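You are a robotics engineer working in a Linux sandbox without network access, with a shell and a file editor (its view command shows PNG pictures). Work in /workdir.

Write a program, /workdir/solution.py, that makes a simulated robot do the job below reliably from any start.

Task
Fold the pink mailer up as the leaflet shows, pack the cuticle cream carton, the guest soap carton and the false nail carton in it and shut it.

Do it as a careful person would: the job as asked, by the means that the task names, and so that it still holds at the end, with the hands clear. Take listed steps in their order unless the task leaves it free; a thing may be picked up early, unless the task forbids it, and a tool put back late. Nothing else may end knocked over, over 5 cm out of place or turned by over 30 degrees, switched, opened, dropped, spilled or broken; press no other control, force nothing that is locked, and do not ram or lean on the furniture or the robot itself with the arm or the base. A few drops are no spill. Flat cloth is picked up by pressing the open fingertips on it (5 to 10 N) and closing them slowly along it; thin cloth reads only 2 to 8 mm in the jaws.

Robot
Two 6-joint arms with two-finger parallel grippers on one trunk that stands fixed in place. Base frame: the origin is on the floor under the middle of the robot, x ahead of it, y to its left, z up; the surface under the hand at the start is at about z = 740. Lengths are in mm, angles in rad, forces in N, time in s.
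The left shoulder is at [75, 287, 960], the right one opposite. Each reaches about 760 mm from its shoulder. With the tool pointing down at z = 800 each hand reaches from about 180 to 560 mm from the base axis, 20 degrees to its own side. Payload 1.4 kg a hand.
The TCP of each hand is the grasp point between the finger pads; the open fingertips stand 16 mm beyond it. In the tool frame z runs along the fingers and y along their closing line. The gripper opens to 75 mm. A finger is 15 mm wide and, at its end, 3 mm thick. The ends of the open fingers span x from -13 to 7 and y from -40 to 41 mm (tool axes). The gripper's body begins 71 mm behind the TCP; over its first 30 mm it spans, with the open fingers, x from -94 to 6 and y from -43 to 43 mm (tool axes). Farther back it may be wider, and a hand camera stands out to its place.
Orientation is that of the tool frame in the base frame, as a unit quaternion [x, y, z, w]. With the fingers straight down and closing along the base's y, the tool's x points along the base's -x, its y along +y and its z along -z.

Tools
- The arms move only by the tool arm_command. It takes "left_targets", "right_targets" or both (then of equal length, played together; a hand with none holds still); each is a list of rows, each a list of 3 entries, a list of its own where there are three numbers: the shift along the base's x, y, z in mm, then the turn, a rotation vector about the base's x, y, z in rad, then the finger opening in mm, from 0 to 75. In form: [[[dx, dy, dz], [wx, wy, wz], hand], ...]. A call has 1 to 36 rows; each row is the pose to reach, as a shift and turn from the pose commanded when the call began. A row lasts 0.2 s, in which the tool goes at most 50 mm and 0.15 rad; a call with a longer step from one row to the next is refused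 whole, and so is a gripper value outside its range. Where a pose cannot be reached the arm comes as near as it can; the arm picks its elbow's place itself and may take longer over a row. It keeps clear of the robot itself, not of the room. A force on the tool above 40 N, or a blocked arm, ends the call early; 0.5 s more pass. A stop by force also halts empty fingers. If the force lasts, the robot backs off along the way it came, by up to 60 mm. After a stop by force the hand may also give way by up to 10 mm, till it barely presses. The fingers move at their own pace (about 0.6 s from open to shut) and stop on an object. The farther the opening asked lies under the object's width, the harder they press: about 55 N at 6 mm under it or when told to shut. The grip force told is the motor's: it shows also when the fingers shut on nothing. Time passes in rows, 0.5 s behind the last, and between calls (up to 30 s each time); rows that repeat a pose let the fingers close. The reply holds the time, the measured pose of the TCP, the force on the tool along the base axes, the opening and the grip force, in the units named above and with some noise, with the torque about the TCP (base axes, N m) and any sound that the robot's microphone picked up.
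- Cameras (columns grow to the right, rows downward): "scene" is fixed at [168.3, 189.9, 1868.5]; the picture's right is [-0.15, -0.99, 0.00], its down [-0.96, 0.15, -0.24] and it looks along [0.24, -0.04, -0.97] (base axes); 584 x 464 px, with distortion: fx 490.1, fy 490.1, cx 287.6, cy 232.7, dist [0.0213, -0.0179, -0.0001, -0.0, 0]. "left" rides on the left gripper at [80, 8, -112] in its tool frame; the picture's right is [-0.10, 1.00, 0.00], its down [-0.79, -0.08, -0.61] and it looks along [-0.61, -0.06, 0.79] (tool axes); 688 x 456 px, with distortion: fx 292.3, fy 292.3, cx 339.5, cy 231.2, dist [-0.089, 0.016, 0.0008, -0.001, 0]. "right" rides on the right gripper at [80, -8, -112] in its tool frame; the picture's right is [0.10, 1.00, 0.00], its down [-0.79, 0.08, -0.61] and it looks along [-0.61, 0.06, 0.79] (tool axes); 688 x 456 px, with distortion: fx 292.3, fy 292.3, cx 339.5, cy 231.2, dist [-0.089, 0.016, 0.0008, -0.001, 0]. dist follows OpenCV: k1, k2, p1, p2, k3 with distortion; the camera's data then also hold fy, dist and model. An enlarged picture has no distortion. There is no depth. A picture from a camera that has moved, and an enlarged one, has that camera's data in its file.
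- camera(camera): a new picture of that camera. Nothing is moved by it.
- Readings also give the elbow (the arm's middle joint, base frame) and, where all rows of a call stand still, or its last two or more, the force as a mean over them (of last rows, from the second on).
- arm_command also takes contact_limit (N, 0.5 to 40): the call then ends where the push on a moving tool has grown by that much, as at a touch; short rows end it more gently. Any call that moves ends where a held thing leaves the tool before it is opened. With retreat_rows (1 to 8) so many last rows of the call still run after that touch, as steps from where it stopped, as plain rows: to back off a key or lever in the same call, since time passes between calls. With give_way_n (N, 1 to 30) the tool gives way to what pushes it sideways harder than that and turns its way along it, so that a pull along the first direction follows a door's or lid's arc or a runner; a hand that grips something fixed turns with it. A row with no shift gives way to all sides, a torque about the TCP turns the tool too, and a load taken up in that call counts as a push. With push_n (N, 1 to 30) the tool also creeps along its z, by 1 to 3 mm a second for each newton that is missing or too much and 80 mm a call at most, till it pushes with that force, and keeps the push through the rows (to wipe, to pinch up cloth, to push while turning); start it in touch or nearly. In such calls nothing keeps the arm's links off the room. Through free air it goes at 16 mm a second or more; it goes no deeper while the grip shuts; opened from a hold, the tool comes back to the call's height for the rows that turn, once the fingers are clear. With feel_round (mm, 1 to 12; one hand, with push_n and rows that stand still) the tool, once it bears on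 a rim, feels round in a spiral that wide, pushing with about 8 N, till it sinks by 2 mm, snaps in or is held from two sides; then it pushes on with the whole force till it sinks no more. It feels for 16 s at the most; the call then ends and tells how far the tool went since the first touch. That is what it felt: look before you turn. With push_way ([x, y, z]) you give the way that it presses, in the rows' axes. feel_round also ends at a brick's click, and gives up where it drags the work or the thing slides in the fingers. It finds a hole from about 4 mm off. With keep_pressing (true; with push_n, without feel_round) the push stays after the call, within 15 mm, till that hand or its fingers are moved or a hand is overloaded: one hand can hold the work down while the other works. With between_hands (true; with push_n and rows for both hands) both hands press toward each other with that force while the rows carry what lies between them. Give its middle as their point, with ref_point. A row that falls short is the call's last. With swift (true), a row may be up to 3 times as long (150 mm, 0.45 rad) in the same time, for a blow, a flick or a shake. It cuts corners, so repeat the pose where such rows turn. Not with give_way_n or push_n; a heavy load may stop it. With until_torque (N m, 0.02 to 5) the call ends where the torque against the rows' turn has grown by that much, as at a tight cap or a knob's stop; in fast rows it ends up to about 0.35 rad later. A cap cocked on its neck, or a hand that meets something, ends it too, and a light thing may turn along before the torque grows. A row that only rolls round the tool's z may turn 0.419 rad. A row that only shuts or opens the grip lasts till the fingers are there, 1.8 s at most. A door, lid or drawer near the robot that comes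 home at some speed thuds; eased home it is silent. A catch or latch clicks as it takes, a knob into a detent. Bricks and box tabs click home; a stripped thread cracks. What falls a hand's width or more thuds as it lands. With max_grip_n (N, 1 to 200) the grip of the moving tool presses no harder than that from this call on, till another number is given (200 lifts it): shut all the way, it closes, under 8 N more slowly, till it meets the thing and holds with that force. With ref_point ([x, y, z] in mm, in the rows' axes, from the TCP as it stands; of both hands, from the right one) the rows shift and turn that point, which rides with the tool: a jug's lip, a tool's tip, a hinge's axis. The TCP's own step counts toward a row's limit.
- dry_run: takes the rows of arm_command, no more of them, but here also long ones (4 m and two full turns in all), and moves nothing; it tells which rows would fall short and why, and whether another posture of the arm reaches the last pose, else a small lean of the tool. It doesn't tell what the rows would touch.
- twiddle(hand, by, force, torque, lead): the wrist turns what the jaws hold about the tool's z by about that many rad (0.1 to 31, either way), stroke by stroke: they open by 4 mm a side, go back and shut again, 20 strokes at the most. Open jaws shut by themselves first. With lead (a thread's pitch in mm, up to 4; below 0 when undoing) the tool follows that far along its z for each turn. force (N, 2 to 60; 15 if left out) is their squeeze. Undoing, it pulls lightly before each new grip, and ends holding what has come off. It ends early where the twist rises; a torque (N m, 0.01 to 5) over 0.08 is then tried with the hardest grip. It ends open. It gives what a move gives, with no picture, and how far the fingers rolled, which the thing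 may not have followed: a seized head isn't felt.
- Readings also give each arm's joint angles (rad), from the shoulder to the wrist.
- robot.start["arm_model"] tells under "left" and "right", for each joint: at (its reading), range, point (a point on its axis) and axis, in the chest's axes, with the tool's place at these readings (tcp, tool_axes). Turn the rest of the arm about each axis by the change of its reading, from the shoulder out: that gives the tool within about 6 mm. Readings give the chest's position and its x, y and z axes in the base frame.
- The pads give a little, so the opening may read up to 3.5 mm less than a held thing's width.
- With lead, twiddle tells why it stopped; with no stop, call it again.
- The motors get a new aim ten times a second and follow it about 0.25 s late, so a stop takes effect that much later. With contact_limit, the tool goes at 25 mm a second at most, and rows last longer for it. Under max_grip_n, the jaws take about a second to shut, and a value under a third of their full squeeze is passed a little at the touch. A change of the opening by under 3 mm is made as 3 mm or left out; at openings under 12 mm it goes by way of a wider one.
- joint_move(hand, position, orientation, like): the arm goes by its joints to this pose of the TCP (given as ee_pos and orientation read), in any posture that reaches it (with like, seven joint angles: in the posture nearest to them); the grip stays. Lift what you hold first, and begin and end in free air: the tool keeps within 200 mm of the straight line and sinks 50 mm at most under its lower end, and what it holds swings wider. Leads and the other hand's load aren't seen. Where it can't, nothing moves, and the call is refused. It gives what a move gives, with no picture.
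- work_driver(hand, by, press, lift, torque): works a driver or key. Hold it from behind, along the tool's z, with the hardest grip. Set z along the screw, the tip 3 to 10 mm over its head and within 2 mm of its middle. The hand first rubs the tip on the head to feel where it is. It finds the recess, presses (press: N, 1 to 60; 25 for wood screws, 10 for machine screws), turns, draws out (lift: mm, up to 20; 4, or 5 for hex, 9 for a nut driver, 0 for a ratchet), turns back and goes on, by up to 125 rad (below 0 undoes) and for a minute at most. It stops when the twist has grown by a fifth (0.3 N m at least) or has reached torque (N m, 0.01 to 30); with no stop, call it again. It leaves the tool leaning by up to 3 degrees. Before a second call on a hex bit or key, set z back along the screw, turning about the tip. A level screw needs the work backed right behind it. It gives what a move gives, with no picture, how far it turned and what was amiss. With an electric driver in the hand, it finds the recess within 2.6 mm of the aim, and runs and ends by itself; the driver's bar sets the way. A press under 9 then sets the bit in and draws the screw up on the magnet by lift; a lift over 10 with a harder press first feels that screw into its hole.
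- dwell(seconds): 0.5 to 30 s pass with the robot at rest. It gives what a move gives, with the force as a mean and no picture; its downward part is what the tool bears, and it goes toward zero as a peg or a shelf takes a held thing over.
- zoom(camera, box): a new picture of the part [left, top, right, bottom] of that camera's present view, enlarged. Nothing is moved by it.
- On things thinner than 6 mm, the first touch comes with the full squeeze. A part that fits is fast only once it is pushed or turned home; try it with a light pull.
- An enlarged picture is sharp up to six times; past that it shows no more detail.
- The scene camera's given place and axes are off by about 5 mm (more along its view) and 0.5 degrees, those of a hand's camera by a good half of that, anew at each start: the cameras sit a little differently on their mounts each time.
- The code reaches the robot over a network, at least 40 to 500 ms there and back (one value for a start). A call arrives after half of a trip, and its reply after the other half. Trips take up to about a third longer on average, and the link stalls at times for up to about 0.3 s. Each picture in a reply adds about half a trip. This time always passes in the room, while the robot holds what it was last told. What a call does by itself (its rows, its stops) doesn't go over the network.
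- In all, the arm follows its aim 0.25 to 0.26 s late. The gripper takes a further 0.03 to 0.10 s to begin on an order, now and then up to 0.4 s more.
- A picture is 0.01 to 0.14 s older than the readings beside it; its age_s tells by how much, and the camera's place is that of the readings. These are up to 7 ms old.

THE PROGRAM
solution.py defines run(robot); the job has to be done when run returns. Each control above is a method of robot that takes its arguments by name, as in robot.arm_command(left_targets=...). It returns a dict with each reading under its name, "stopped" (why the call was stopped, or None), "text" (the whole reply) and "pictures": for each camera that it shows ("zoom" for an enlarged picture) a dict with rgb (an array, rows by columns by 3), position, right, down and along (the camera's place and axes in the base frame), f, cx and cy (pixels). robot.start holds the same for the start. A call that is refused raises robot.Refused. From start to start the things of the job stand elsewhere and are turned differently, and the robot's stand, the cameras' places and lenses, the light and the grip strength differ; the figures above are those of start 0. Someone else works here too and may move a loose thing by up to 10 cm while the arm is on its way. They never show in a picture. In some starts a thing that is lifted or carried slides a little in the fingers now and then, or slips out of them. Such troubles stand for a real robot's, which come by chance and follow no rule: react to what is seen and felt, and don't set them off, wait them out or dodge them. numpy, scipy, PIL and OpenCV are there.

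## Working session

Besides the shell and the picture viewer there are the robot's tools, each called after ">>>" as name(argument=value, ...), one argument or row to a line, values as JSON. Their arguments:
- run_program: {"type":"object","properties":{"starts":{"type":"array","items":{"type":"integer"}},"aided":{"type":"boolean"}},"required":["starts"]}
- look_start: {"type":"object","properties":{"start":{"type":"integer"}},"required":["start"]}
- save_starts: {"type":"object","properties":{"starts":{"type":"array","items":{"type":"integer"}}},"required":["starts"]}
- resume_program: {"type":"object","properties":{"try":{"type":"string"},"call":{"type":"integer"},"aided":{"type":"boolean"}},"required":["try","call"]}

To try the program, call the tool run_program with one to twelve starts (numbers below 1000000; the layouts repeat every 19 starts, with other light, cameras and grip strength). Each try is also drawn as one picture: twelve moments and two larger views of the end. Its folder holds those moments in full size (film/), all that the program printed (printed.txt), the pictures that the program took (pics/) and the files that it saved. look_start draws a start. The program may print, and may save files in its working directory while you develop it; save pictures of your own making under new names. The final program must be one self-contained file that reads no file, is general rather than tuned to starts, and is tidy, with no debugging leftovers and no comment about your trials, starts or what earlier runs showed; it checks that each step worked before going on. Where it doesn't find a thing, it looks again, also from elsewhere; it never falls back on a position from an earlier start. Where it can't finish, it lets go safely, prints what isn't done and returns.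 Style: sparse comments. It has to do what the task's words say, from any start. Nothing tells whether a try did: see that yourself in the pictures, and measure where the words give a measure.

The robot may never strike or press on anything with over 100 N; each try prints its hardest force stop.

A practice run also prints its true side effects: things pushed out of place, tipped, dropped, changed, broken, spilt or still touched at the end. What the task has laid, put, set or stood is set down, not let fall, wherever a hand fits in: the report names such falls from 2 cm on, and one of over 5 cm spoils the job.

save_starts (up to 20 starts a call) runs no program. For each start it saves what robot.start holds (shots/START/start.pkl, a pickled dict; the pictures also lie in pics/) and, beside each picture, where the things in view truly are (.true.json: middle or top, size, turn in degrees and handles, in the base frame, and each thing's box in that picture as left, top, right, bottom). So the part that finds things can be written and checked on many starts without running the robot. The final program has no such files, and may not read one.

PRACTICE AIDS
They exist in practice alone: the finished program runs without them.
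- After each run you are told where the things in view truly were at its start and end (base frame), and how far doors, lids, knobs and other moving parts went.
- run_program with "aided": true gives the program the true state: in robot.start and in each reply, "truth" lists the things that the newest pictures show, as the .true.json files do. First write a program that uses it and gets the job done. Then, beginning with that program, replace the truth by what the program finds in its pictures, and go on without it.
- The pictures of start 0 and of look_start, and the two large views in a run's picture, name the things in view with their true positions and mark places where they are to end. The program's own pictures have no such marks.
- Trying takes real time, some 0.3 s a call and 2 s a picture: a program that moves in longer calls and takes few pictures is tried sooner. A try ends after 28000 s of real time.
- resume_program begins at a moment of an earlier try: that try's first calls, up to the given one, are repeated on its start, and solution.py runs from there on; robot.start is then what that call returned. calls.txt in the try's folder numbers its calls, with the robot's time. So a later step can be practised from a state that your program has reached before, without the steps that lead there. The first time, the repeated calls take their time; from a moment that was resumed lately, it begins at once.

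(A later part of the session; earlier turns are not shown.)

```bash
cd /workdir && cat dev/c2*.py dev/c3*.py
```

```text
def panels():
    """Name, parent, hinge and outline of each panel as it lies flat, and which of its sides are cut edges.

    The mailer's x runs from the floor's middle toward the lid, its y to the left. The floor may tip up at the front.
    """
    def mirrored(half):
        return half + [(x, -y) for x, y in half[::-1]]

    out = [('floor', None, (51.5, 0), (0, 1), mirrored([(-51.5, 88.3), (51.5, 88.3)]), ()),
           ('front', 'floor', (-51.5, 0), (0, 1), mirrored([(-113.6, 85), (-51.5, 85)]), (3,)),
           ('back', 'floor', (51.5, 0), (0, -1), mirrored([(51.5, 85), (114.7, 85)]), ()),
           ('lid', 'back', (114.7, 0), (0, -1), mirrored([(114.7, 77), (214.2, 77)]), ()),
           ('flap', 'lid', (214.2, 0), (0, -1),
            mirrored([(214.2, 71.8), (250, 71.8), (257, 70), (263, 66), (268, 59), (270.5, 50)]), range(11))]
    ear = [(54.5, 85), (53.5, 127.5), (57.5, 131), (96, 131), (110.4, 105.7), (112, 85)]
    wing = [(117.5, 77), (119.5, 86), (123.5, 95), (132, 107.5), (144, 119), (159.5, 130), (187.5, 130), (207.5, 77)]
    for s, side in SIDE.items():
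        for name, parent, hinge, outline, cut in (
                ('fear', 'front', 85, [(-x, y) for x, y in ear], range(5)),
                ('bear', 'back', 85, ear, range(5)),
                ('wing', 'lid', 77, wing, range(7)),
                ('outer', 'floor', 88.3, [(-52.5, 88.3), (-52.5, 151.4), (52.5, 151.4), (52.5, 88.3)], (0, 2)),
                ('top', 'outer' + side, 151.4, [(-48.6, 151.4), (-48.6, 158), (48.6, 158), (48.6, 151.4)], (0, 2)),
                ('inner', 'top' + side, 158, [(-48.5, 158), (-45.3, 218.4), (45.3, 218.4), (48.5, 158)], range(3))):
            out.append((name + side, parent, (0, s * hinge), (s, 0), [(x, s * y) for x, y in outline], cut))
    return out


class Blank:
    """The mailer as stiff panels on hinges, with points along its cut edges and creases."""

    SPACING = 6.0

    def __init__(self):
        names, parents, pivots, axes, outlines, cuts = zip(*panels())
        self.index = {name: i for i, name in enumerate(names)}
        self.parent = [self.index.get(name) for name in parents]
        self.pivot, self.axis = (np.pad(np.array(v, float), ((0, 0), (0, 1))) for v in (pivots, axes))
        self.chain = np.eye(len(names), dtype=bool)
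        corners, normals, points = [], [], []
        for i, (name, outline, cut) in enumerate(zip(names, outlines, cuts)):
            if i:
                self.chain[i] |= self.chain[self.parent[i]]
            poly = np.pad(np.array(outline, float), ((0, 0), (0, 1)))
            step = np.roll(poly, -1, 0) - poly
            normal = unit(np.cross(step, UP))
            normal *= np.sign(((poly - poly.mean(0)) * normal).sum(1))[:, None]
            corners.append(np.pad(poly, ((0, 12 - len(poly)), (0, 0)), 'edge'))
            normals.append(np.pad(normal, ((0, 12 - len(poly)), (0, 0)), 'edge'))
            for k in range(len(poly)):
                crease = i and not np.cross(self.axis[i], poly[[k, (k + 1) % len(poly)]] - self.pivot[i]).any()
                n = max(1, round(norm(step[k]) / self.SPACING))
                for p in poly[k] + np.outer((np.arange(n) + 0.5) / n, step[k]):
                    notch = name == 'front' and abs(p[1]) < 15 or name.startswith('inner') and abs(p[0]) < 12
                    if crease or k in cut and not notch:
                        points.append((i, self.parent[i] if crease else i, *p, *normal[k]))
        self.corners, self.normals = np.array(corners), np.array(normals)
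        self.offsets = (self.corners * self.normals).sum(2)
        points = np.array(points)
        self.owner, self.mate = points[:, :2].T.astype(int)
        self.points, self.outward = points[:, 2:5], points[:, 5:]

    def frames(self, angles):
        """Rotation and shift of each panel from flat coordinates to the mailer's axes."""
        turns = Rot.from_rotvec(self.axis * np.radians(angles)[:, None]).as_matrix()
        R, t = turns.copy(), np.tile(UP * BOARD / 2 + self.pivot[0] - turns[0] @ self.pivot[0], (len(turns), 1))
        for i, j in enumerate(self.parent[1:], 1):
            R[i] = R[j] @ turns[i]
            t[i] = t[j] + (R[j] - R[i]) @ self.pivot[i]
        return R, t

    def beside(self, flat):
        """How far points, given in each panel's flat coordinates, lie outside its outline."""
        return (self.normals @ flat.transpose(0, 2, 1) - self.offsets[..., None]).max(1)

    def crossings(self, R, t, eye, points):
        """For each panel and point, how far beyond the point the sight line passes through the panel."""
        flat, sight = (points - t[:, None]) @ R, unit(points - eye) @ R
        beyond = -flat[..., 2] / np.where(abs(sight[..., 2]) < 1e-6, 1e-6, sight[..., 2])
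        return np.where(self.beside(flat + beyond[..., None] * sight) < 0.5, beyond, 0)


BLANK = Blank()


def white_of(picture):
    """The colour of the pale surroundings, which tells the camera's cast."""
    rgb = np.float32(picture['rgb']).reshape(-1, 3)
    rgb = rgb[rgb.sum(1) >= np.percentile(rgb.sum(1), 60)]
    red = (rgb[:, 0] - rgb[:, 1]) / rgb.sum(1)
    return np.median(rgb[red <= np.percentile(red, 70)], axis=0)


class View:
    """A picture freed of its lens and colour cast; R holds its right, down and along as columns."""

    HUES = {'pink': (-11, 24), 'orange': (27, 12), 'green': (165, 25), 'purple': (276, 18)}

    def __init__(self, picture, white):
        self.p = vec(*picture['position'])
        self.R = Rot.from_matrix(np.transpose([picture[k] for k in ('right', 'down', 'along')])).as_matrix()
        self.f, self.c = vec(picture['f'], picture.get('fy', picture['f'])), vec(picture['cx'], picture['cy'])
        lens = np.r_[np.c_[np.diag(self.f), self.c], [UP]]
        rgb = cv2.undistort(np.float32(picture['rgb']), lens, vec(*picture.get('dist', np.zeros(5)))) / white
        self.size = np.array(rgb.shape[1::-1])
        self.light, self.red = rgb.mean(2), rgb[..., 0] - rgb[..., 1]
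        hue, saturation, value = cv2.split(cv2.cvtColor(cv2.GaussianBlur(rgb, (3, 3), 0), cv2.COLOR_RGB2HSV))
        coloured = (saturation > 0.15) & (saturation * value > 0.06)
        self.colours = {name: coloured & (abs(wrap(hue - middle)) < width)
                        for name, (middle, width) in self.HUES.items()}
        self.robot = cv2.morphologyEx(np.uint8((value < 0.33) & ~coloured), cv2.MORPH_OPEN, np.ones((5, 5)))
        xx = xy = yy = 0
        for image in (np.log(self.light + 0.08), 1.5 * self.red / (self.light + 0.1)):
            image = cv2.GaussianBlur(image, (0, 0), 1)
            dx, dy = cv2.Sobel(image, -1, 1, 0) / 8, cv2.Sobel(image, -1, 0, 1) / 8
            xx, xy, yy = xx + dx * dx, xy + dx * dy, yy + dy * dy
        xx, xy, yy = (cv2.GaussianBlur(v, (0, 0), 1.2) for v in (xx, xy, yy))
        self.grain = np.dstack([xx - yy, 2 * xy]) / (xx + yy + 0.001)[..., None]

    def project(self, points):
        q = (points - self.p) @ self.R
        return np.clip(q[..., :2] / np.maximum(q[..., 2:], 5) * self.f + self.c, -8000, 8000)

    def lift(self, uv, z):
        """The point at a height that is seen at a pixel."""
        ray = self.R @ np.r_[(uv - self.c) / self.f, 1]
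        return self.p + ray * (z - self.p[2]) / ray[2]

    def inside(self, uv, border=3):
        return ((uv > border) & (uv < self.size - 1 - border)).all(-1)

    def hide(self, centres, radii):
        """Marks where these balls of the robot may be in the way, and weighs each pixel for the mailer."""
        depth = (centres - self.p) @ self.R[:, 2]
        for uv, z, r in zip(self.project(centres), depth, radii):
            if z > r:
                cv2.circle(self.robot, tuple(map(int, uv)), int(self.f[0] * (r + 3) / z), 1, -1)
        cartons = np.uint8(self.colours['orange'] | self.colours['green'] | self.colours['purple'])
        cartons = cv2.morphologyEx(cartons, cv2.MORPH_OPEN, np.ones((5, 5)))
        self.hidden = cv2.dilate(self.robot | cartons, np.ones((5, 5))) & ~self.colours['pink']
        self.evidence = np.float32(2.0 * self.colours['pink'] - 1 + self.hidden)[::2, ::2].copy()

    @staticmethod
    def sample(image, uv):
        uv = np.float32(uv)
        return cv2.remap(image, uv[..., 0], uv[..., 1], cv2.INTER_LINEAR, borderMode=cv2.BORDER_REPLICATE)

    def rim(self, R, t):
        """The mailer's visible edge points, their outward directions in the picture, and which border on no pink."""
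        own, mate = BLANK.owner, BLANK.mate
        points = np.einsum('nij,nj->ni', R[own], BLANK.points) + t[own]
        outward, onward = (np.einsum('nij,nj->ni', R[i], BLANK.outward) for i in (own, mate))
        normal, sight = R[own, :, 2], unit(self.p - points)
        along = np.cross(normal, outward)
        aside = unit(np.cross(sight, along))
        aside *= np.sign((aside * outward).sum(1))[:, None]
        facing, cut = (sight * normal).sum(1), own == mate
        beyond = BLANK.crossings(R, t, self.p, points)
        beyond[own, range(len(own))] = beyond[mate, range(len(own))] = 0
        seen = np.where(cut, abs(facing) > 0.12, (aside * onward).sum(1) < -0.02) & (beyond.min(0) > -1.5)
        plain = (beyond.max(0) < 4) | cut & ((sight * outward).sum(1) > 0.3)
        points = points + BOARD / 2 * np.where(cut[:, None], normal * np.sign(facing)[:, None], aside)
        uv = self.project(points)
        step = self.project(points + along) - uv
        across = unit(step[:, ::-1] * (1, -1))
        across *= np.sign(((self.project(points + aside) - uv) * across).sum(1))[:, None]
        seen &= self.inside(uv) & (sight @ self.R[:, 2] < -0.5)
        seen &= self.sample(self.hidden, (uv + 2 * across)[None])[0] == 0
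        return own[seen], points[seen], uv[seen], across[seen], norm(step[seen]) * BLANK.SPACING, plain[seen]

    def agreement(self, R, t):
        """How well the mailer so posed explains the pink area and the edges in the picture."""
        shape = np.zeros_like(self.evidence)
        for poly in np.int32(self.project(BLANK.corners @ R.transpose(0, 2, 1) + t[:, None]) * 4):
            cv2.fillConvexPoly(shape, poly, 1, shift=3)
        score = 4 * float((shape * self.evidence).sum())
        _, _, uv, across, length, _ = self.rim(R, t)
        if len(uv):
            (a, b), (u, v) = self.sample(self.grain, uv[None])[0].T, across.T
            score += 5 * length @ (a * (u * u - v * v) + b * 2 * u * v - 0.35)
        return score / 150

    def edges(self, uv, across, span):
        """How far outward the nearest step from pink to not pink lies; nan where there is none."""
        s = np.arange(-span - 2, span + 2.01, 0.5)
        line = uv[:, None] + across[:, None] * s[:, None]
        side = across[:, None, ::-1] * (1, -1)
        red = sum(self.sample(self.red, line + d * side) for d in (-1.5, 0, 1.5)) / 3
        light, hidden = self.sample(self.light, line), self.sample(self.hidden, line)
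        fall = red[:, 2:-6] + red[:, 1:-7] - red[:, 6:-2] - red[:, 7:-1]
        inner, outer = red[:, :-8] / (light[:, :-8] + 0.03), red[:, 8:] / (light[:, 8:] + 0.03)
        peak = (fall >= np.roll(fall, 1, 1)) & (fall > np.roll(fall, -1, 1))
        peak &= (inner > 0.18) & (fall > 0.5 * red[:, :-8]) & (outer < 0.8 * inner)
        peak &= (hidden[:, 8:] == 0) & (light[:, :-8] > 0.2) & self.inside(line[:, 4:-4], 2)
        peak[:, [0, -1]] = False
        s = s[4:-4]
        j = np.where(peak, abs(s), np.inf).argmin(1).clip(1, len(s) - 2)
        n = np.arange(len(j))
        a, b, c = fall[n, j - 1], fall[n, j], fall[n, j + 1]
        return np.where(peak[n, j], s[j] + 0.25 * (a - c) / np.minimum(a - 2 * b + c, -1e-6), np.nan)


class World:
    """What is known of the mailer and of the cameras' errors, as one Gaussian estimate."""

    SLOTS = {'place': slice(0, 3), 'angles': slice(3, 20), 'scene': slice(20, 26),
             'left': slice(26, 46), 'right': slice(46, 66)}

    def __init__(self, robot):
        self.arms = Arms(robot)
        self.whites = {camera: white_of(picture) for camera, picture in robot.start['pictures'].items()}
        self.overview = View(robot.start['pictures']['scene'], self.whites['scene'])
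        self.x = np.zeros(66)
        self.place, self.angles = self.x[self.SLOTS['place']], self.x[self.SLOTS['angles']]
        for arm in self.arms.both:
            arm.error = self.x[self.SLOTS[arm.name]]
        self.forget()

    def forget(self):
        self.x[:] = 0
        self.C = np.diag(np.r_[np.zeros(20), np.radians([0.5] * 3), [6] * 3, Arm.SPREAD, Arm.SPREAD] ** 2)
        self.seen = self.x[:20].copy()
        self.jitter = np.r_[np.radians([0.12] * 3), [0.5] * 3]

    def freeze(self):
        """Ends the calibration; what it has missed counts as noise from here on."""
        self.C[20:], self.C[:, 20:] = 0, 0
        self.jitter = self.jitter * 2

    def __getitem__(self, name):
        return self.angles[BLANK.index[name]]

    def spread(self, name):
        return np.sqrt(np.diag(self.C)[3 + BLANK.index[name]])

    def point(self, p):
        """From the mailer's axes, z above the table, to the base frame."""
        return vec(*self.place[:2], TABLE) + rz(self.place[2]) @ p

    def local(self, p):
        return (p - vec(*self.place[:2], TABLE)) @ rz(self.place[2])

    def frames(self, state=None):
        state = self.x[:20] if state is None else state
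        R, t = BLANK.frames(state[3:])
        return rz(state[2]) @ R, t @ rz(state[2]).T + (state[0], state[1], TABLE)

    def on(self, panel, x, y, z=0.0, **angles):
        """A point of a panel, given as it lies flat, in the mailer's axes with some hinges at other angles."""
        R, t = BLANK.frames([angles.get(name, self[name]) for name in BLANK.index])
        return R[BLANK.index[panel]] @ (x, y, z) + t[BLANK.index[panel]]

    def expect(self, spread, **angles):
        for name, angle in angles.items():
            self.angles[BLANK.index[name]] = angle
        self.doubt(**dict.fromkeys(angles, spread))

    def doubt(self, mm=0.0, **angles):
        """Forgets what a push may have changed."""
        self.C[range(3), range(3)] += vec(mm, mm, mm / 2) ** 2
        for name, spread in angles.items():
            i = 3 + BLANK.index[name]
            self.C[i, i] += spread ** 2

    def fix(self, **angles):
        """Sets hinges that can no longer move."""
        for name, angle in angles.items():
            i = 3 + BLANK.index[name]
            self.x[i] = self.seen[i] = angle
            self.C[i], self.C[:, i] = 0, 0

    def view(self, camera, centre=None, radius=0):
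        """A new picture; of the scene camera, an enlarged one round a point if that is given."""
        if centre is None:
            picture = self.arms.call('camera', camera=camera)['pictures'][camera]
        else:
            whole = self.overview
            half = np.minimum(whole.f[0] * radius / norm(centre - whole.p) * vec(1.26, 1), whole.size / 2)
            middle = np.clip(whole.project(centre), half, whole.size - half)
            box = [int(v) for v in (*middle - half, *middle + half)]
            picture = self.arms.call('zoom', camera=camera, box=box)['pictures']['zoom']
        view = View(picture, self.whites[camera])
        view.camera, view.told = camera, (view.p, view.R)
        self.aim(view)
        view.hide(*self.obstructions(camera))
        return view

    def obstructions(self, camera):
        """Balls for the arms that a camera does not ride on."""
        balls = []
        for arm in self.arms.both:
            if arm.name != camera:
                joints = arm.chain.fk(arm.q)[2]
                balls += [spheres(arm, arm.q, arm.opening), (np.linspace(joints[1], joints[2], 8), np.full(8, 55))]
        return map(np.concatenate, zip(*balls))

    def aim(self, view, jitter=np.zeros(6)):
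        """Puts the view's camera where it truly is; gives the twists of the errors behind that."""
        twists = np.zeros((len(self.x) + 6, 6))
        slot = self.SLOTS[view.camera]
        if view.camera == 'scene':
            p, R = view.told[0] + self.x[slot][3:], rv(self.x[slot][:3]) @ view.told[1]
            about = vec(*self.place[:2], TABLE)
            twists[slot] = np.block([[np.eye(3), np.cross(p, np.eye(3))], [np.zeros((3, 3)), np.eye(3)]])
        else:
            arm = getattr(self.arms, view.camera)
            p, R = arm.eye(*view.told)
            twists[slot], about = arm.twists(p, R), arm.p
        twists[-6:] = np.block([[np.eye(3), np.cross(about, np.eye(3))], [np.zeros((3, 3)), np.eye(3)]])
        view.p, view.R = about + rv(jitter[:3]) @ (p - about) + jitter[3:], rv(jitter[:3]) @ R
        return twists

    def search(self, views):
        """Tries out the values of whatever is in doubt and keeps those that explain the pictures best."""
        state, prior = self.x[:20], self.x[:20].copy()
        spread = np.sqrt(np.diag(self.C)[:20]) + 1e-3
        steps = np.diag(np.r_[3, 3, 1.5, [4] * 17])
        loose = [i for i in range(20) if spread[i] > 0.7 * steps[i, i]]

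        def scan(step, counts):
            tried = [s for s in state + np.outer(counts, step) if (abs(s[3:] - 35) < 100).all()] or [state]
            scores = vec(*(sum(view.agreement(*self.frames(s)) for view in views)
                           - 1.5 * np.log1p(((s - prior) / spread) ** 2).sum() for s in tried))
            state[:] = tried[scores.argmax()]
            odds = np.exp(scores - scores.max())
            return np.sqrt(odds @ (tried - state) ** 2 / odds.sum())

        def sweep(i, reach):
            n = int(np.ceil(min(reach * spread[i], 140) / steps[i, i]))
            return scan(steps[i], range(-n, n + 1))[i]

        change = np.r_[0, 0, 0, (self.seen - prior)[3:]]
        if abs(change).max() > 8:
            scan(change, np.linspace(0, 1, int(abs(change).max() / 6) + 2))
        for i in loose:
            sweep(i, 3)
        for i, j in enumerate(BLANK.parent[1:], 1):
            if i + 3 in loose and j + 3 in loose and BLANK.axis[i] @ BLANK.axis[j]:
                scan(steps[j + 3] - steps[i + 3] * (BLANK.axis[i] @ BLANK.axis[j]), range(-3, 4))
        for i in loose:
            left = np.hypot(sweep(i, 2), 0.8 * steps[i, i])
            scan(steps[i] / 3, (-1, 0, 1))
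            if left < spread[i]:
                self.C[i], self.C[:, i] = 0, 0
                self.C[i, i] = left ** 2

    def slopes(self, view, twists, R, t, own, points, across):
        """How far each edge point moves across its edge in the picture for each unknown."""
        uv = view.project(points)
        pull = np.stack([((view.project(points + step) - uv) * across).sum(1) for step in np.eye(3)], 1)
        wrench = np.c_[np.cross(points, pull), pull]
        J = -wrench @ twists.T
        axes = np.radians(np.r_[[UP], np.einsum('nij,nj->ni', R, BLANK.axis)])
        pivots = np.r_[t[:1], np.einsum('nij,nj->ni', R, BLANK.pivot) + t]
        J[:, :2] = pull[:, :2]
        J[:, 2:20] = wrench @ np.c_[axes, np.cross(pivots, axes)].T
        J[:, 3:20] *= BLANK.chain[own]
        return J

    def fit(self, views):
        """Moves the estimate onto the edges seen; gives the share of the predicted edges that were found."""
        n, count = len(self.x), len(views)
        prior = np.r_[self.x, np.zeros(6 * count)]
        C0 = np.diag(np.r_[np.zeros(n), np.tile(self.jitter, count) ** 2])
        C0[:n, :n] = self.C
        x = prior
        for shrink in (1, 0.7, 0.45, 0.3, 0.2, 0.1, 0, 0):
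            R, t = self.frames()
            parts = []
            for k, view in enumerate(views):
                slot = slice(n + 6 * k, n + 6 * k + 6)
                twists = self.aim(view, x[slot])
                *rim, plain = view.rim(R, t)
                own, points, uv, across, _ = (v[plain] for v in rim)
                if len(own):
                    J = np.pad(self.slopes(view, twists, R, t, own, points, across), ((0, 0), (0, 6 * count - 6)))
                    J[:, n:] = np.roll(J[:, n:], 6 * k, 1)
                    reach = np.clip(3 * shrink * np.sqrt((J @ C0 * J).sum(1)), 3, 40)
                    parts.append((J, reach, view.edges(uv, across, reach.max())))
            if not parts:
                return 0.0
            J, reach, miss = map(np.concatenate, zip(*parts))
            found = abs(miss) < reach
            J, left, scale = J[found], miss[found], reach[found] / 5
            target = left + J @ (x - prior)
            for _ in range(4):
                weight = 1 / (1 + (left / scale) ** 2) / (1.5 * scale) ** 2
                C = np.linalg.solve(np.eye(len(x)) + C0 @ (J.T * weight) @ J, C0)
                x = prior + C @ (J.T @ (weight * target))
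                left = target - J @ (x - prior)
            self.x[:] = x[:n]
        free = np.diag(self.C) > 0
        self.C = (C + C.T)[:n, :n] / 2 * np.outer(free, free)
        return (abs(left) < 1.3).sum() / (len(found) + 10)

    def observe(self, views, search=True):
        """Takes the pictures in, unless the mailer in them is too unlike the estimate."""
        x, C = self.x.copy(), self.C.copy()
        if search:
            self.search(views)
        if self.fit(views) > 0.45:
            self.seen = self.x[:20].copy()
            return True
        self.x[:], self.C = x, C
        for view in views:
            self.aim(view)
        return False

    def find(self):
        """Looks for the mailer, folded as far as it is, anywhere on the table."""
        view, cell = self.view('scene'), 4.0
        x, y = np.meshgrid(np.arange(-200, 1100, cell), np.arange(-700, 1000, cell))
        uv = view.project(np.stack([x, y, np.full_like(x, TABLE)], -1))
        evidence = view.sample(view.evidence, uv / 2) * np.float32(view.inside(uv))
        centre, best = self.place[:2] if self.place.any() else vec(380, 200), []
        for yaw in range(-180, 180, 4):
            R, t = self.frames(np.r_[centre, yaw, self.angles])
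            rays = BLANK.corners @ R.transpose(0, 2, 1) + t[:, None] - view.p
            shadow = (view.p + rays * (TABLE - view.p[2]) / rays[..., 2:])[..., :2] - centre
            shape = np.zeros((161, 161), np.float32)
            for poly in np.int32(shadow / cell + 80.5):
                cv2.fillConvexPoly(shape, poly, 1)
            _, score, _, (i, j) = cv2.minMaxLoc(cv2.matchTemplate(evidence, shape, cv2.TM_CCORR))
            best.append((score, score / shape.sum(), x[j + 80, i + 80], y[j + 80, i + 80], yaw))
        _, share, *place = max(best)
        if share < 0.3:
            return False
        self.place[:] = place
        self.C[:3], self.C[:, :3] = 0, 0
        self.doubt(8)
        return self.observe([self.view('scene', self.point(vec(50, 0, 30)), 300)])
```

```bash
cd /workdir && cat dev/c4*.py dev/c5*.py dev/c6*.py
```

```text
def spheres(arm, q, grip, load=False):
    """Centres and radii of balls that stand for a hand, its camera and its forearm."""
    balls = [(x, s * (grip / 2 + 1.5 + 0.2 * d), 18 - d, 1.5 + 0.2 * d)
             for d in range(0, 63, 9) for s in (1, -1)
             for x in np.linspace(5 - 0.2 * d, 6 + 0.2 * d - np.interp(d, (0, 17, 35, 53, 62), (10, 27, 42, 69, 98)),
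                                  2 + d // 20)]
    balls += [(x, y, z, 8) for x in np.linspace(-87, -1, 6) for y in np.linspace(-45, 45, 6) for z in (-78, -94)]
    balls += [(-44, 0, z, 35) for z in (-110, -140, -170)]
    balls += [(81, 0, -118, 34), (40, 0, -137, 18), (10, 0, -137, 18)]
    if load:
        balls += [(x, 0, 10 + x * 0.45, 22) for x in (-28, 0, 28)]
    balls = np.array(balls)
    p, R = arm.true(q)
    joints = arm.chain.fk(q)[2]
    links = np.r_[np.linspace(joints[2], joints[3], 6), joints[4:5]]
    return np.r_[p + balls[:, :3] @ R.T, links], np.r_[balls[:, 3], [38] * 5, 45, 42]


class Room:
    """Finds ways for a hand past the mailer, the table with the cartons, the trunk and the other arm."""

    MARGIN = vec(16, 25, 10, 18)

    def __init__(self, hand, load=False):
        self.bench, self.arm, self.load = hand.bench, hand.arm, load
        self.frames = self.bench.frames()
        other = hand.other.arm
        self.other = spheres(other, other.q, other.opening)
        self.cartons = [carton.p[:2] for carton in self.bench.cartons if carton.p is not None]

    def gaps(self, q, grip):
        points, radii = spheres(self.arm, q, grip, self.load)
        R, t = self.frames
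        flat = (points - t[:, None]) @ R
        mailer = np.hypot(np.maximum(BLANK.beside(flat), 0), flat[..., 2]).min(0)
        ground = TABLE + np.interp(cdist(points[:, :2], self.cartons).min(1), (50, 110), (23, 0)) if self.cartons else TABLE
        trunk = np.max([points[:, 0] - 168, points[:, 2] - 865, abs(points[:, 1]) - 260], axis=0)
        other = (cdist(points, self.other[0]) - self.other[1]).min(1)
        return (np.array([mailer, points[:, 2] - ground, trunk, other]) - radii).min(1)

    def stations(self, pose):
        away = heading(bearing(pose.tip - self.bench.point(X * 30)))
        side = Y * np.sign(self.arm.chain.foot[1])
        front = -heading(self.bench.place[2])
        for shift in (UP * 45, pose.R[:, 2] * -60, UP * 100, UP * 170, away * 50 + UP * 20, away * 100 + UP * 60,
                      away * 170 + UP * 90, side * 90 + UP * 70, side * 180 + UP * 90, side * 260 + UP * 120,
                      front * 50 + UP * 80, front * 60 + side * 110 + UP * 110):
            yield self.arm.leaned(pose.but(shift, force=(0, 0, 0)))

    def way(self, goal):
        """The shortest clear chain of even joint moves to the goal."""
        arm = self.arm
        if not arm.reaches(goal, slack=0.01):
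            raise Failed(f'the {arm.name} hand cannot reach {goal.tip.round()}')
        ends = [arm.goal, goal]
        home = Pose(arm.chain.foot * (1, 1.3, 0) + (280, 0, TABLE + 170), aimed())
        poses = ends + [pose.but(grip=goal.grip, finger=goal.finger, squeeze=goal.squeeze)
                        for pose in (*self.stations(arm.goal), *self.stations(goal), home) if arm.reaches(pose)]
        joints = np.array([arm.joints(pose) for pose in poses])
        length = norm((joints[:, None] - joints) * (2, 2, 2, 1, 1, 0.5)) + 0.1
        at_ends = [(pose.tcp, self.gaps(q, pose.grip) - 2) for pose, q in zip(ends, joints)]

        def clear(i, j, margin):
            for share in np.random.default_rng(0).permutation(np.linspace(0, 1, int(length[i, j] * 14) + 3)):
                q = joints[i] + share * (joints[j] - joints[i])
                tcp = arm.true(q)[0]
                need = np.min([margin] + [gaps + 0.15 * norm(tcp - p) for p, gaps in at_ends], axis=0)
                if (self.gaps(q, poses[i].grip + share * (poses[j].grip - poses[i].grip)) < need).any():
                    return False
            return True

        for margin in (self.MARGIN, self.MARGIN / 3):
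            queue, done = [(0, 0, [0])], set()
            while queue:
                _, cost, way = heapq.heappop(queue)
                last = way[-1]
                if last in done or last and not clear(way[-2], last, margin):
                    continue
                if last == 1:
                    return [poses[i] for i in way[1:]]
                done.add(last)
                for i in set(range(len(poses))) - done:
                    heapq.heappush(queue, (cost + length[last, i] + length[i, 1], cost + length[last, i], way + [i]))
        raise Failed(f'the {arm.name} hand finds no clear way')


class Carton:
    """A carton and its place in the base frame; its x runs along its length."""

    FOOT = TABLE + 3.5

    def __init__(self, name, colour, size):
        self.name, self.colour, self.size = name, colour, vec(*size)
        self.p, self.R = None, np.eye(3)

    def corners(self, p=None, R=None):
        p, R = (self.p, self.R) if p is None else (p, R)
        return p + (np.array(list(product((-0.5, 0.5), repeat=3))) * self.size) @ R.T

    def blobs(self, view):
        mask = cv2.morphologyEx(np.uint8(view.colours[self.colour]), cv2.MORPH_OPEN, np.ones((2, 2)))
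        mask = cv2.morphologyEx(mask, cv2.MORPH_CLOSE, np.ones((5, 5)))
        hulls = map(cv2.convexHull, cv2.findContours(mask, cv2.RETR_EXTERNAL, cv2.CHAIN_APPROX_SIMPLE)[0])
        return [hull for hull in hulls if cv2.contourArea(hull) > 40]

    def shape(self, view, p, R):
        hull = cv2.convexHull(np.int32(view.project(self.corners(p, R)) * 8))
        return cv2.fillConvexPoly(np.zeros(view.light.shape, np.uint8), hull, 1, shift=3)

    def match(self, view, blobs, posed, steps, starts=((0, 0, 0),)):
        """The best of the poses posed(a, b, c), and how alike that and the blobs are."""
        colour = np.zeros(view.light.shape, np.uint8)
        cv2.fillPoly(colour, blobs, 1)
        clear = np.uint8(1) - (colour | view.robot | view.colours['pink'])

        def score(x):
            shape = self.shape(view, *posed(*x))
            return cv2.countNonZero(shape & colour) - cv2.countNonZero(shape & clear)

        best, x = max((score(x), x) for x in starts)
        for scale in (1, 0.5, 0.25, 0.12):
            for _ in range(12):
                tried = max((score(y), tuple(y)) for y in x + scale * np.r_[np.diag(steps), -np.diag(steps)])
                if tried[0] <= best + 2:
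                    break
                best, x = tried
        return best / max(colour.sum(), 0.5 * self.shape(view, *posed(*x)).sum(), 1), *posed(*x)

    def locate(self, view, foot=FOOT):
        """Finds the carton lying anywhere in the picture."""
        found = []
        for blob in self.blobs(view):
            p = view.lift(vec(*cv2.minAreaRect(blob)[0]), foot + self.size[2] / 2)
            area = cv2.contourArea(blob) * (norm(p - view.p) / view.f[0]) ** 2
            if 120 < p[0] < 680 and abs(p[1]) < 460 and 350 < area < 7000:
                share, p, R = self.match(view, [blob], lambda x, y, a: (p + (x, y, 0), rz(a)), (5, 5, 8),
                                         [(0, 0, a) for a in range(0, 180, 15)])
                if share > 0.55:
                    found.append((share - (0 if self.p is None else norm(p - self.p) / 1000), p, R))
        if found:
            _, self.p, self.R = max(found, key=lambda f: f[0])
        return bool(found)

    def follow(self, view, held=False):
        """Finds the carton near where it is thought to be: lying, or between the fingers."""
        def posed(a, b, angle):
            if held:
                return self.p + self.R @ (a, 0, b), self.R @ turn(Y, angle)
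            return self.p + (a, b, 0), rz(angle) @ self.R

        shape = self.shape(view, self.p, self.R)
        blobs = [blob for blob in self.blobs(view) if (cv2.fillConvexPoly(0 * shape, blob, 1) & shape).any()]
        share, p, R = self.match(view, blobs, posed, (3, 3, 3))
        if share > 0.6:
            self.p, self.R = p, R
        return share > 0.6


class Hand:
    """One hand, moved in the mailer's axes."""

    def __init__(self, bench, arm, home, lookouts):
        self.bench, self.arms, self.arm, self.home, self.lookouts = bench, bench.arms, arm, home, lookouts
        self.name, self.pinching = arm.name, False

    @property
    def other(self):
        return self.bench.right if self is self.bench.left else self.bench.left

    @property
    def holding(self):
        return self.pinching or self.arm.goal.force.any()

    @property
    def goal(self):
        return self.bench.unplaced(self.arm.goal)

    def now(self, like=None):
        return self.bench.unplaced(self.arm.now(like and self.bench.placed(like)))

    def placed(self, pose):
        return self.arm.leaned(self.bench.placed(pose))

    def reaches(self, *poses):
        return self.arm.reaches(*map(self.placed, poses))

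    def move(self, *poses, speed=35.0, **options):
        self.arms.move({self.arm: list(map(self.placed, poses))}, speed, **options)

    def track(self, poses, speed, every=2, limit=14):
        """Follows the poses, making up on the way for what the soft joints lose sideways."""
        extra = np.zeros(3)
        for i in range(0, len(poses), every):
            part = poses[i:i + every]
            self.move(*(pose.but(extra) for pose in part), speed=speed)
            extra += 0.7 * (part[-1].tip - self.now().tip) * (1, 1, 0)
            extra *= limit / max(limit, norm(extra))

    def settle(self):
        """Brings a hand that touches nothing onto its goal."""
        arm = self.arm
        for _ in range(3):
            if not 1 < norm(arm.now().tip - arm.goal.tip) < 15:
                break
            arm.told = arm.chain.fk(arm.chain.ik(*arm.told) - 0.7 * (arm.joints(arm.goal) - arm.q))[:2]
            self.arms.move({arm: [arm.goal]})

    def go(self, pose, load=False):
        self.arms.swing({self.arm: Room(self, load).way(self.placed(pose))})

    def approach(self, pose):
        """Goes to a pose short of the mailer and looks that the mailer is still there."""
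        self.free()
        if not self.other.holding:
            self.other.park()
        for _ in range(3):
            self.go(pose)
            self.bench.look(self)
            if norm(self.now().tip - pose.tip) < 15:
                self.move(pose, pose)
                return self.settle()
        raise Failed('the mailer does not stay in its place')

    def land(self, pose, newtons):
        """Sets the fingertips down where the pose says and presses."""
        self.move(pose.but(UP * 8), pose.but(UP * 8))
        self.settle()
        free = max(self.arm.felt[2], 0)
        self.move(pose.but(UP * 2), pose, speed=3)
        for _ in range(10):
            if self.arm.felt[2] > free + 6:
                tip = self.now(pose.but(force=-UP * self.arm.felt[2])).tip
                return self.move(pose.but(tip=tip, force=-UP * newtons))
            self.move(self.goal.but(-UP * 1.5))
        raise Failed(f'the {self.name} hand finds nothing to press on')

    def insist(self, way, **options):
        """Pushes on along a way until the fingertip has got as far as its goal."""
        target = self.goal.tip
        for _ in range(3):
            short = (target - self.now().tip) @ way
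            if short > 1:
                self.move(self.goal.but(way * min(short, 8)), **options)

    def bear(self):
        """Makes the push that is felt as hard as the one that is meant."""
        for _ in range(3):
            excess = norm(self.arm.felt) - norm(self.goal.force)
            if not -5 < excess < 3:
                self.move(self.goal.but(UP * np.clip(excess / 6, -1.2, 2)))

    def hold(self, pose, newtons):
        """Holds the mailer down with the fingertips."""
        pose = pose.resting()
        if not self.holding or norm(self.goal.tip - pose.tip) > 25:
            self.approach(pose.but(UP * 45))
            self.land(pose, newtons)
        self.bear()

    def pinch(self, pose, newtons, openings):
        """Takes a wall between the fingers from above."""
        self.approach(pose.but(UP * 50))
        self.move(pose, speed=10)
        self.settle()
        self.pinching = True
        self.move(*[pose.but(grip=0)] * 6, max_grip_n=newtons)
        if not openings[0] <= self.arm.opening <= openings[1]:
            raise Failed(f'the {self.name} hand has missed the wall')

    def leave(self, *shifts, speed=20, **changes):
        """Eases off whatever the fingers touch and draws back by the shifts."""
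        at = self.now()
        self.move(at, *(at.but(shift, **changes) for shift in shifts), speed=speed)
        self.arm.let_rest()
        self.arm.goal = self.arm.now()

    def free(self):
        if self.pinching:
            self.move(self.now().but(grip=0), *[self.now().but(grip=34)] * 3)
            self.pinching = False
            self.leave(UP * 15, UP * 46 - X * 6)
        elif self.holding:
            self.leave(UP * 45)

    def back_out(self):
        """Returns to free air the way it came."""
        trail = [pose.but(force=(0, 0, 0), squeeze=0) for pose in self.arm.trail[::-1]]
        if trail and not self.pinching:
            self.arms.move({self.arm: trail[:-1:2] + trail[-1:]}, 20)
            self.arm.let_rest()
            self.arm.trail = []

    def park(self):
        self.free()
        if norm(self.arm.goal.tip - self.home.tip) > 40:
            self.go(self.bench.unplaced(self.home))


class Bench(World):
    """The two hands at the table, with the mailer and the cartons."""

    def __init__(self, robot):
        super().__init__(robot)
        self.left = Hand(self, self.arms.left, Pose((230, 600, 930), aimed(60), 75),
                         [Pose((-55, 90, 125), aimed(-10, 15)), Pose((-10, 190, 110), aimed(-45, 10)),
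                          Pose((-50, -10, 170), aimed(10, 10))])
        self.right = Hand(self, self.arms.right, Pose((290, -420, 930), aimed(-25), 75),
                          [Pose((-45, -100, 120), aimed(40, 20)), Pose((10, -160, 100), aimed(85, 20)),
                           Pose((-70, -40, 150), aimed(30, 30))])
        self.cartons = [Carton('cuticle cream carton', 'green', (90, 26, 18)),
                        Carton('guest soap carton', 'orange', (56, 36, 17)),
                        Carton('false nail carton', 'purple', (75, 34, 16))]
        self.tray = np.zeros((0, 3))

    def placed(self, pose):
        Z = rz(self.place[2])
        return pose.but(tip=self.point(pose.tip), R=Z @ pose.R, force=Z @ pose.force)

    def unplaced(self, pose):
        Z = rz(-self.place[2])
        return pose.but(tip=self.local(pose.tip), R=Z @ pose.R, force=Z @ pose.force)

    def from_above(self):
        return self.view('scene', self.point(vec(40, 0, 40)), 260)

    def look(self, *hands):
        """Brings the estimate up to date; where the mailer is not as thought, looks for it afresh."""
        views = [self.view(hand.name) for hand in hands] + [self.from_above()]
        if not self.observe(views):
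            self.doubt(15, **{name: 12 for name in BLANK.index if self.spread(name)})
            if not self.observe(views) and not (self.find() and self.observe(views)):
                raise Failed('the mailer cannot be made out')
        for hand in hands:
            hand.arm.goal = hand.arm.now()
        return views

    def survey(self, hand, *names):
        """Looks from one place after another until these hinges are known."""
        seen, spin = False, rz(np.clip(wrap(self.place[2]), -35, 35) - self.place[2])
        for pose in hand.lookouts:
            if seen and all(self.spread(name) < 4 for name in names):
                break
            pose = pose.but(tip=spin @ pose.tip, R=spin @ pose.R)
            placed = hand.placed(pose)
            if hand.arm.reaches(placed) and Room(hand).gaps(hand.arm.joints(placed), 0).min() > 10:
                try:
                    hand.go(pose)
                    seen = self.look(hand)
                except Failed:
                    hand.back_out()
        if not seen:
            hand.park()
            self.look()

    @contextmanager
    def folding(self, hand, spread, expected, mm=3, **disturbed):
        """Round a stroke: whether it ends or breaks off, its hinges are in doubt, and have to be looked at."""
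        try:
            yield
        finally:
            self.expect(spread, **expected)
            self.doubt(mm, **disturbed)
        self.survey(hand, *list(expected)[:2])

    def calibrate(self, hand, stations):
        """Learns an arm's errors from pictures of the flat mailer."""
        hand.other.park()
        for shift, angles in stations:
            pose = self.unplaced(Pose(self.point(0 * X) + shift, aimed(*angles)))
            if hand.reaches(pose):
                hand.go(pose)
                hand.move(pose)
                self.observe([self.view(hand.name)], search=False)
                hand.arm.goal = hand.arm.now()
        hand.park()
        if not self.observe([self.from_above()], search=False):
            raise Failed('the mailer was moved while it was measured')

    def seek(self, carton):
        """Finds a carton that is not where it was last seen."""
        near = vec(400, -150, TABLE) if carton.p is None else carton.p
        self.right.park()
        if carton.locate(self.view('scene', near, 330)):
            return
        for x, y in ((400, -130), (430, -300), (330, 0), (330, 150)):
            self.right.go(self.unplaced(Pose((x, y, TABLE + 230), aimed(bearing((x - 60, y + 300))), 75)))
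            if carton.locate(self.view('right')):
                return
        raise Failed(f'the {carton.name} cannot be found')

    def find_cartons(self):
        """The cartons lie in a row across the middle of their tray, which tells where that is."""
        for carton in self.cartons:
            self.seek(carton)
        middle = np.median([carton.p for carton in self.cartons], axis=0)
        R = min(self.cartons, key=lambda carton: norm(carton.p - middle)).R
        self.tray = middle + np.array(list(product((-80, 0, 80), (-100, 0, 100), (0,)))) @ R.T

    def clear_of_tray(self, x, y, yaw, gap):
        """The site, shifted to the left until the tray is this far to its right."""
        points = (self.tray - (x, y, 0)) @ rz(yaw)
        need = points[:, 1] + gap - np.maximum(abs(points[:, 0]) - 60, 0)
        return vec(x, y + np.clip(need.max() / heading(yaw)[0], 0, 70), yaw)

    def off(self, site, mm, degrees):
        return norm(site[:2] - self.place[:2]) > mm or abs(wrap(site[2] - self.place[2])) > degrees

    def outward(self, hand, p):
        """A hand that faces away from its shoulder."""
        return aimed(bearing(self.point(p) - hand.arm.chain.foot) - self.place[2])

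    def drag(self, shift):
        """Slides the mailer over the table under a fingertip."""
        hand, spot = self.left, vec(-14, 0, BOARD)
        on = Pose(spot, aimed(90) if self['back'] > 45 else self.outward(hand, spot))
        hand.approach(on.but(UP * 80 if self['front'] > 45 else UP * 40))
        hand.land(on, 7)
        shift = rz(-self.place[2]) @ np.r_[shift, 0]
        pull, push = hand.goal.but(force=unit(shift) * 4 - UP * 7), dict(push_n=7, push_way=[0, 0, -1])
        hand.move(pull, pull.but(shift), speed=12, **push)
        hand.insist(unit(shift), **push)
        moved = hand.now().tip - pull.tip
        hand.leave(UP * 80)
        self.place[:2] = self.point(moved)[:2]
        self.doubt(8)

    def swivel(self, degrees, middle):
        """Turns the mailer by pushing an edge that lies flat, so that its middle stays near a place."""
        hand, s = self.left, np.sign(degrees)
        centre, options = X * 50, []
        for panel, edge, way in (('innerL', vec(s * 46, 200, 0), -s * X), ('innerR', vec(-s * 46, -200, 0), s * X),
                                 ('flap', vec(240, -s * 72, 0), s * Y)):
            lever = edge - centre - way * ((edge - centre) @ way)
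            pivot = centre - lever * (125 / norm(lever)) ** 2
            for share in (1, 0.6, 0.3):
                path = [Pose(pivot + rz(a) @ (edge - 6 * way - pivot), self.outward(hand, edge),
                             force=2.5 * (rz(a) @ way - UP)) for a in np.linspace(0, share * degrees, 8)]
                drift = norm(self.point(pivot + rz(share * degrees) @ (centre - pivot))[:2] - middle)
                if (self.on(panel, *edge)[2] < 4 and hand.reaches(*path)
                        and all(self.point(pose.tip)[0] > 280 for pose in path)):
                    lean = max(norm(log(hand.placed(pose).R @ self.placed(pose).R.T)) for pose in path)
                    options.append((drift + 200 * (lean - share), share * degrees, pivot, way, path))
        if not options:
            raise Failed('no edge of the mailer can be pushed')
        _, degrees, pivot, way, path = min(options, key=lambda option: option[0])
        on = path[0].but(-10 * way, force=(0, 0, 0))
        hand.approach(on.but(UP * 40))
        hand.land(on, 3)
        hand.move(*(pose.but(UP * hand.goal.tip[2]) for pose in path), speed=8, push_n=3, push_way=[0, 0, -1])
        hand.leave(UP * 70 - rz(degrees) @ way * 10)
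        self.place[:] = *self.point(pivot - rz(degrees) @ pivot)[:2], self.place[2] + degrees
        self.doubt(12)

    def lay(self, site, mm=22, degrees=6):
        """Brings the mailer to a site by pushing and dragging it."""
        for _ in range(14):
            if not self.off(site, mm, degrees):
                return
            mm, degrees = 7, 3
            self.right.park()
            angle = wrap(site[2] - self.place[2])
            middle = site[:2] + heading(site[2])[:2] * 50 + (vec(10, 50) if abs(angle) > 25 else 0)
            away = middle - self.point(X * 50)[:2]
            if abs(angle) > degrees and norm(away) < 70:
                self.swivel(np.clip(angle, -40, 40), middle)
            else:
                self.drag(away if abs(angle) > degrees else site[:2] - self.place[:2])
            self.survey(self.left)
        raise Failed('the mailer cannot be brought within reach')

    def carry(self, site):
        """Has the left hand hold the mailer at a site by its finished wall."""
        hand = self.left
        for _ in range(4):
            if not hand.pinching:
                hand.pinch(Pose((-27, 85, 34), aimed(0, 18), 34), 25, (6, 13))
            at, far = hand.now().but(grip=0), self.off(site, 12, 4)
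            if far:
                self.right.park()
                hand.move(at, at.but(UP * 12), speed=12)
                self.place[:] = site
                hand.move(at.but(UP * 12), at.but(UP * 12), speed=12)
                hand.settle()
                hand.move(at.but(UP * 2), speed=3)
                self.doubt(5)
            if far or not hand.goal.force.any():
                hand.move(at.but(force=-UP * 20), speed=3)
            if not far:
                return
            if hand.arm.opening < 6:
                hand.free()
                self.doubt(25)
            self.look()
        raise Failed('the mailer cannot be carried to its place')
```

```bash
cd /workdir && cat dev/c7*.py
```

```text
class Arc:
    """The circle that a panel's edge follows about a level hinge, against a moment in N mm."""

    def __init__(self, hinge, out, radius, moment=0.0):
        self.pivot, self.out, self.radius, self.moment = vec(*hinge, BOARD / 2), out, radius, moment

    def way(self, angle):
        return self.out * np.cos(np.radians(angle)) + UP * np.sin(np.radians(angle))

    def at(self, angle, short=0.0, behind=BOARD / 2):
        return self.pivot + (self.radius - short) * self.way(angle) - behind * self.way(angle + 90)

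    def aimed(self, finger, lean, ahead=0.0):
        """A hand that closes in the arc's plane, that finger outermost, its tips swung inward by lean."""
        return turn(np.cross(UP, self.out), lean) @ aimed(bearing(self.out) - 90 * finger, ahead)


def peel(hand, arc, finger, lifts, inset, squeeze, ahead=0.0):
    """Pins a flat panel down at its hinge with one finger and levers its edge up with the other."""
    def pose(angle, grip, squeeze=0):
        return Pose(foot, arc.aimed(finger, 3 - angle, ahead), grip, -finger, -UP * 15, squeeze).resting()

    foot = arc.pivot - arc.out * inset + UP * BOARD / 2
    on = pose(0, 75).but(force=(0, 0, 0))
    hand.approach(on.but(UP * 40))
    hand.land(on, 15)
    foot = foot + hand.goal.tip - on.tip
    push, span = dict(push_n=20, push_way=[0, 0, -1]), arc.radius + inset
    for lift in lifts:
        hand.move(*[pose(0, span, 20)] * 7, max_grip_n=squeeze, **push)
        hand.move(pose(lift, span, 20), speed=6, **push)
        hand.move(pose(lift / 2, span, 20), pose(lift / 3, 75), pose(lift / 3, 75), pose(0, 75), speed=3, **push)
    hand.leave(UP * 40)


def sweep(hand, arc, finger, start, top, end, leans, grips, bite, depth, gap=6):
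    """Sets a pad against a raised edge, swings that over to `top` and lets it back as far as `end`."""
    def pose(angle, share, held):
        lean = np.interp(angle, *leans)
        push = arc.way(angle + 90) * arc.moment / arc.radius * share - arc.way(angle) * bite * ramp(angle, 70, 30) * held
        return Pose(arc.at(angle) - depth * arc.way(max(90 - lean, angle)), arc.aimed(finger, lean),
                    np.interp(angle, *grips), finger, push)

    first = pose(start, 0, 0).but(arc.out * gap)
    hand.approach(first.but(UP * 50))
    hand.move(first, first)
    hand.settle()
    hand.move(*[pose(start, 0.3, 0.8)] * 3, speed=6)
    hand.move(*(pose(a, ramp(a, start - 20, start + 20), 1) for a in np.linspace(start, top, 30)), speed=12)
    if end < top:
        hand.move(*(pose(a, ramp(a, end, top), 0) for a in np.linspace(top, end, 12)), speed=20)
        hand.leave(arc.out * 6 + UP * (depth + 15))


def overbend(hand, pose, pushes):
    """Forces a wall over, step by step, until its ears give; then eases it back upright."""
    for angle, newtons in pushes:
        try:
            hand.move(pose(angle, newtons), speed=4)
        except Blocked:
            break
    hand.move(*(pose(a, 4.5 * ramp(a, 85, 160)) for a in np.linspace(angle, 79, 14)), speed=12)


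def flat_way(angle):
    return heading(angle)[:2]


def on_side(outer, top, inner, r):
    """Width and height of a point on the inner wall's outside, r from its hinge."""
    angle = outer + top + inner
    return (vec(88.3, BOARD / 2) + 63.1 * flat_way(outer) + 6.6 * flat_way(outer + top) + r * flat_way(angle)
            - BOARD / 2 * flat_way(angle + 90))


def side_pose(s, at, lean, grip, finger, force=(0, 0)):
    """A hand that closes across a side wall, its tips swung inward by lean; finger 1 is the outer one."""
    x, ahead = (-18, 22 + 0.6 * max(0, lean - 28)) if s > 0 else (-12, 28)
    return Pose((x, s * at[0], at[1]), turn(-s * X, lean) @ aimed(0, ahead), grip, finger * s,
                (0, s * force[0], force[1]))


def lift_side(hand, s, start):
    """Lifts a side flap by its peeled edge and curls it inward, so that its creases take a set."""
    def pose(outer, top, inner, push, inward=0.0):
        angle = outer + top + inner
        lean = np.interp(angle, (10, 80, 150), (32, 22, 30))
        at = on_side(outer, top, inner, 60.4) - np.interp(angle, (20, 90), (7, 13)) * flat_way(max(90 - lean, angle))
        return side_pose(s, at, lean, np.interp(angle, (30, 70, 120), (50, 28, 16)), 1,
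                         push * flat_way(angle + 90) - inward * flat_way(outer + 4))

    hook = pose(0, 0, start, 0, 2.5)
    on = hook.but(s * Y * 10 - UP * hook.tip[2], force=(0, 0, 0)).resting()
    hand.approach(on.but(UP * 40))
    hand.land(on, 4)
    level = UP * (hand.goal.tip[2] - on.tip[2])
    hand.move(on.but(level + UP), on.but(level + UP))
    hand.settle()
    hand.move(*[hook.but(UP * (hand.goal.tip[2] - hook.tip[2]))] * 3, speed=5)
    hand.move(*(pose(a, a / 12, start + a / 12, min(1.3, a / 12), 2.5 * ramp(a, 45, 15)).but(level)
                for a in np.linspace(2, 88, 16)), speed=9)
    hand.move(*(pose(90, top, 20 + top / 6, 2.7) for top in np.linspace(10, 60, 7)), speed=7)
    hand.move(*(pose(*state) for state in np.linspace((90, 60, 30, 2.7), (38, 22, 12, 0), 10)), speed=12)
    hand.leave(s * Y * 25 + UP * 20)


def roll_side(hand, s, outer, top, inner):
    """Stands the outer wall up and rolls the inner one down, the other finger propping the outer wall."""
    def pose(outer, top, inner, lean, force, r=28, grip=None):
        at = on_side(outer, top, inner, r)
        return side_pose(s, at, lean, grip or (91.2 - at[0]) / np.cos(np.radians(lean)), -1, force)

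    first = pose(outer, top, inner, 55, (0, 0), grip=45)
    hand.approach(first.but(s * Y * 30 + UP * 30))
    hand.move(*[first.but(s * Y * 12)] * 2)
    hand.settle()
    rise = [pose(a, top + 8 * k, inner + 5 * k, 55, k * 2.4 * flat_way(a + 105), grip=45)
            for a, k in zip(np.linspace(outer, 88, 8), np.minimum(np.arange(8) / 3, 1))]
    for part in (rise,
                 [pose(90, 45, 23, 43, (-2.5, -3.5)), pose(90, 58, 27, 30, (-2.5, -4))],
                 [pose(90, 72, 28, 22, (-2.5, -4)), pose(90, 88, 30, 12, (-2.5, -4))],
                 [pose(90, 92, 45, 5, (-3, -3.5), 30), pose(90, 92, 60, 0, (-4, -3), 34)],
                 [pose(90, 92, 70, 0, (-5, -2), 34), pose(90, 92, 80, 0, (-6, -2), 34)]):
        hand.move(*part, speed=6, max_grip_n=30)


def seat_side(hand, s):
    """Pinches the rolled wall low down, draws its tab into the slot and presses its top flat."""
    astride = side_pose(s, (80, 30), 0, 29, 0)
    hand.move(astride, astride, *[astride.but(-UP * 13)] * 2, speed=4)
    hand.settle()
    low = astride.but(s * Y * 5 - UP * 13, grip=0)
    hand.move(*[low] * 7, max_grip_n=36)
    for squeeze, sink in ((15, 4), (8, 7)):
        with suppress(Blocked):
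            hand.move(hand.goal, hand.goal, *[low.but(-UP * sink, force=(0, s * 3, -1.6 * squeeze))] * 3,
                      speed=2, max_grip_n=squeeze)
    hand.move(hand.now().but(grip=0), *[hand.now().but(grip=30)] * 4)
    on = side_pose(s, (72, 66), 38, 0, 0).but(X * 10)
    hand.move(hand.goal.but(UP * 74), on.but(UP * 18), on.but(UP * 18))
    hand.move(on.but(UP * 7), on.but(UP * 7))
    hand.settle()
    hand.move(on, on.but(force=-UP * 10), speed=4)
    hand.move(on.but(-UP * 2, force=-UP * 19))
    hand.move(on.but(UP * 16), on.but(UP * 18, R=astride.R))
```

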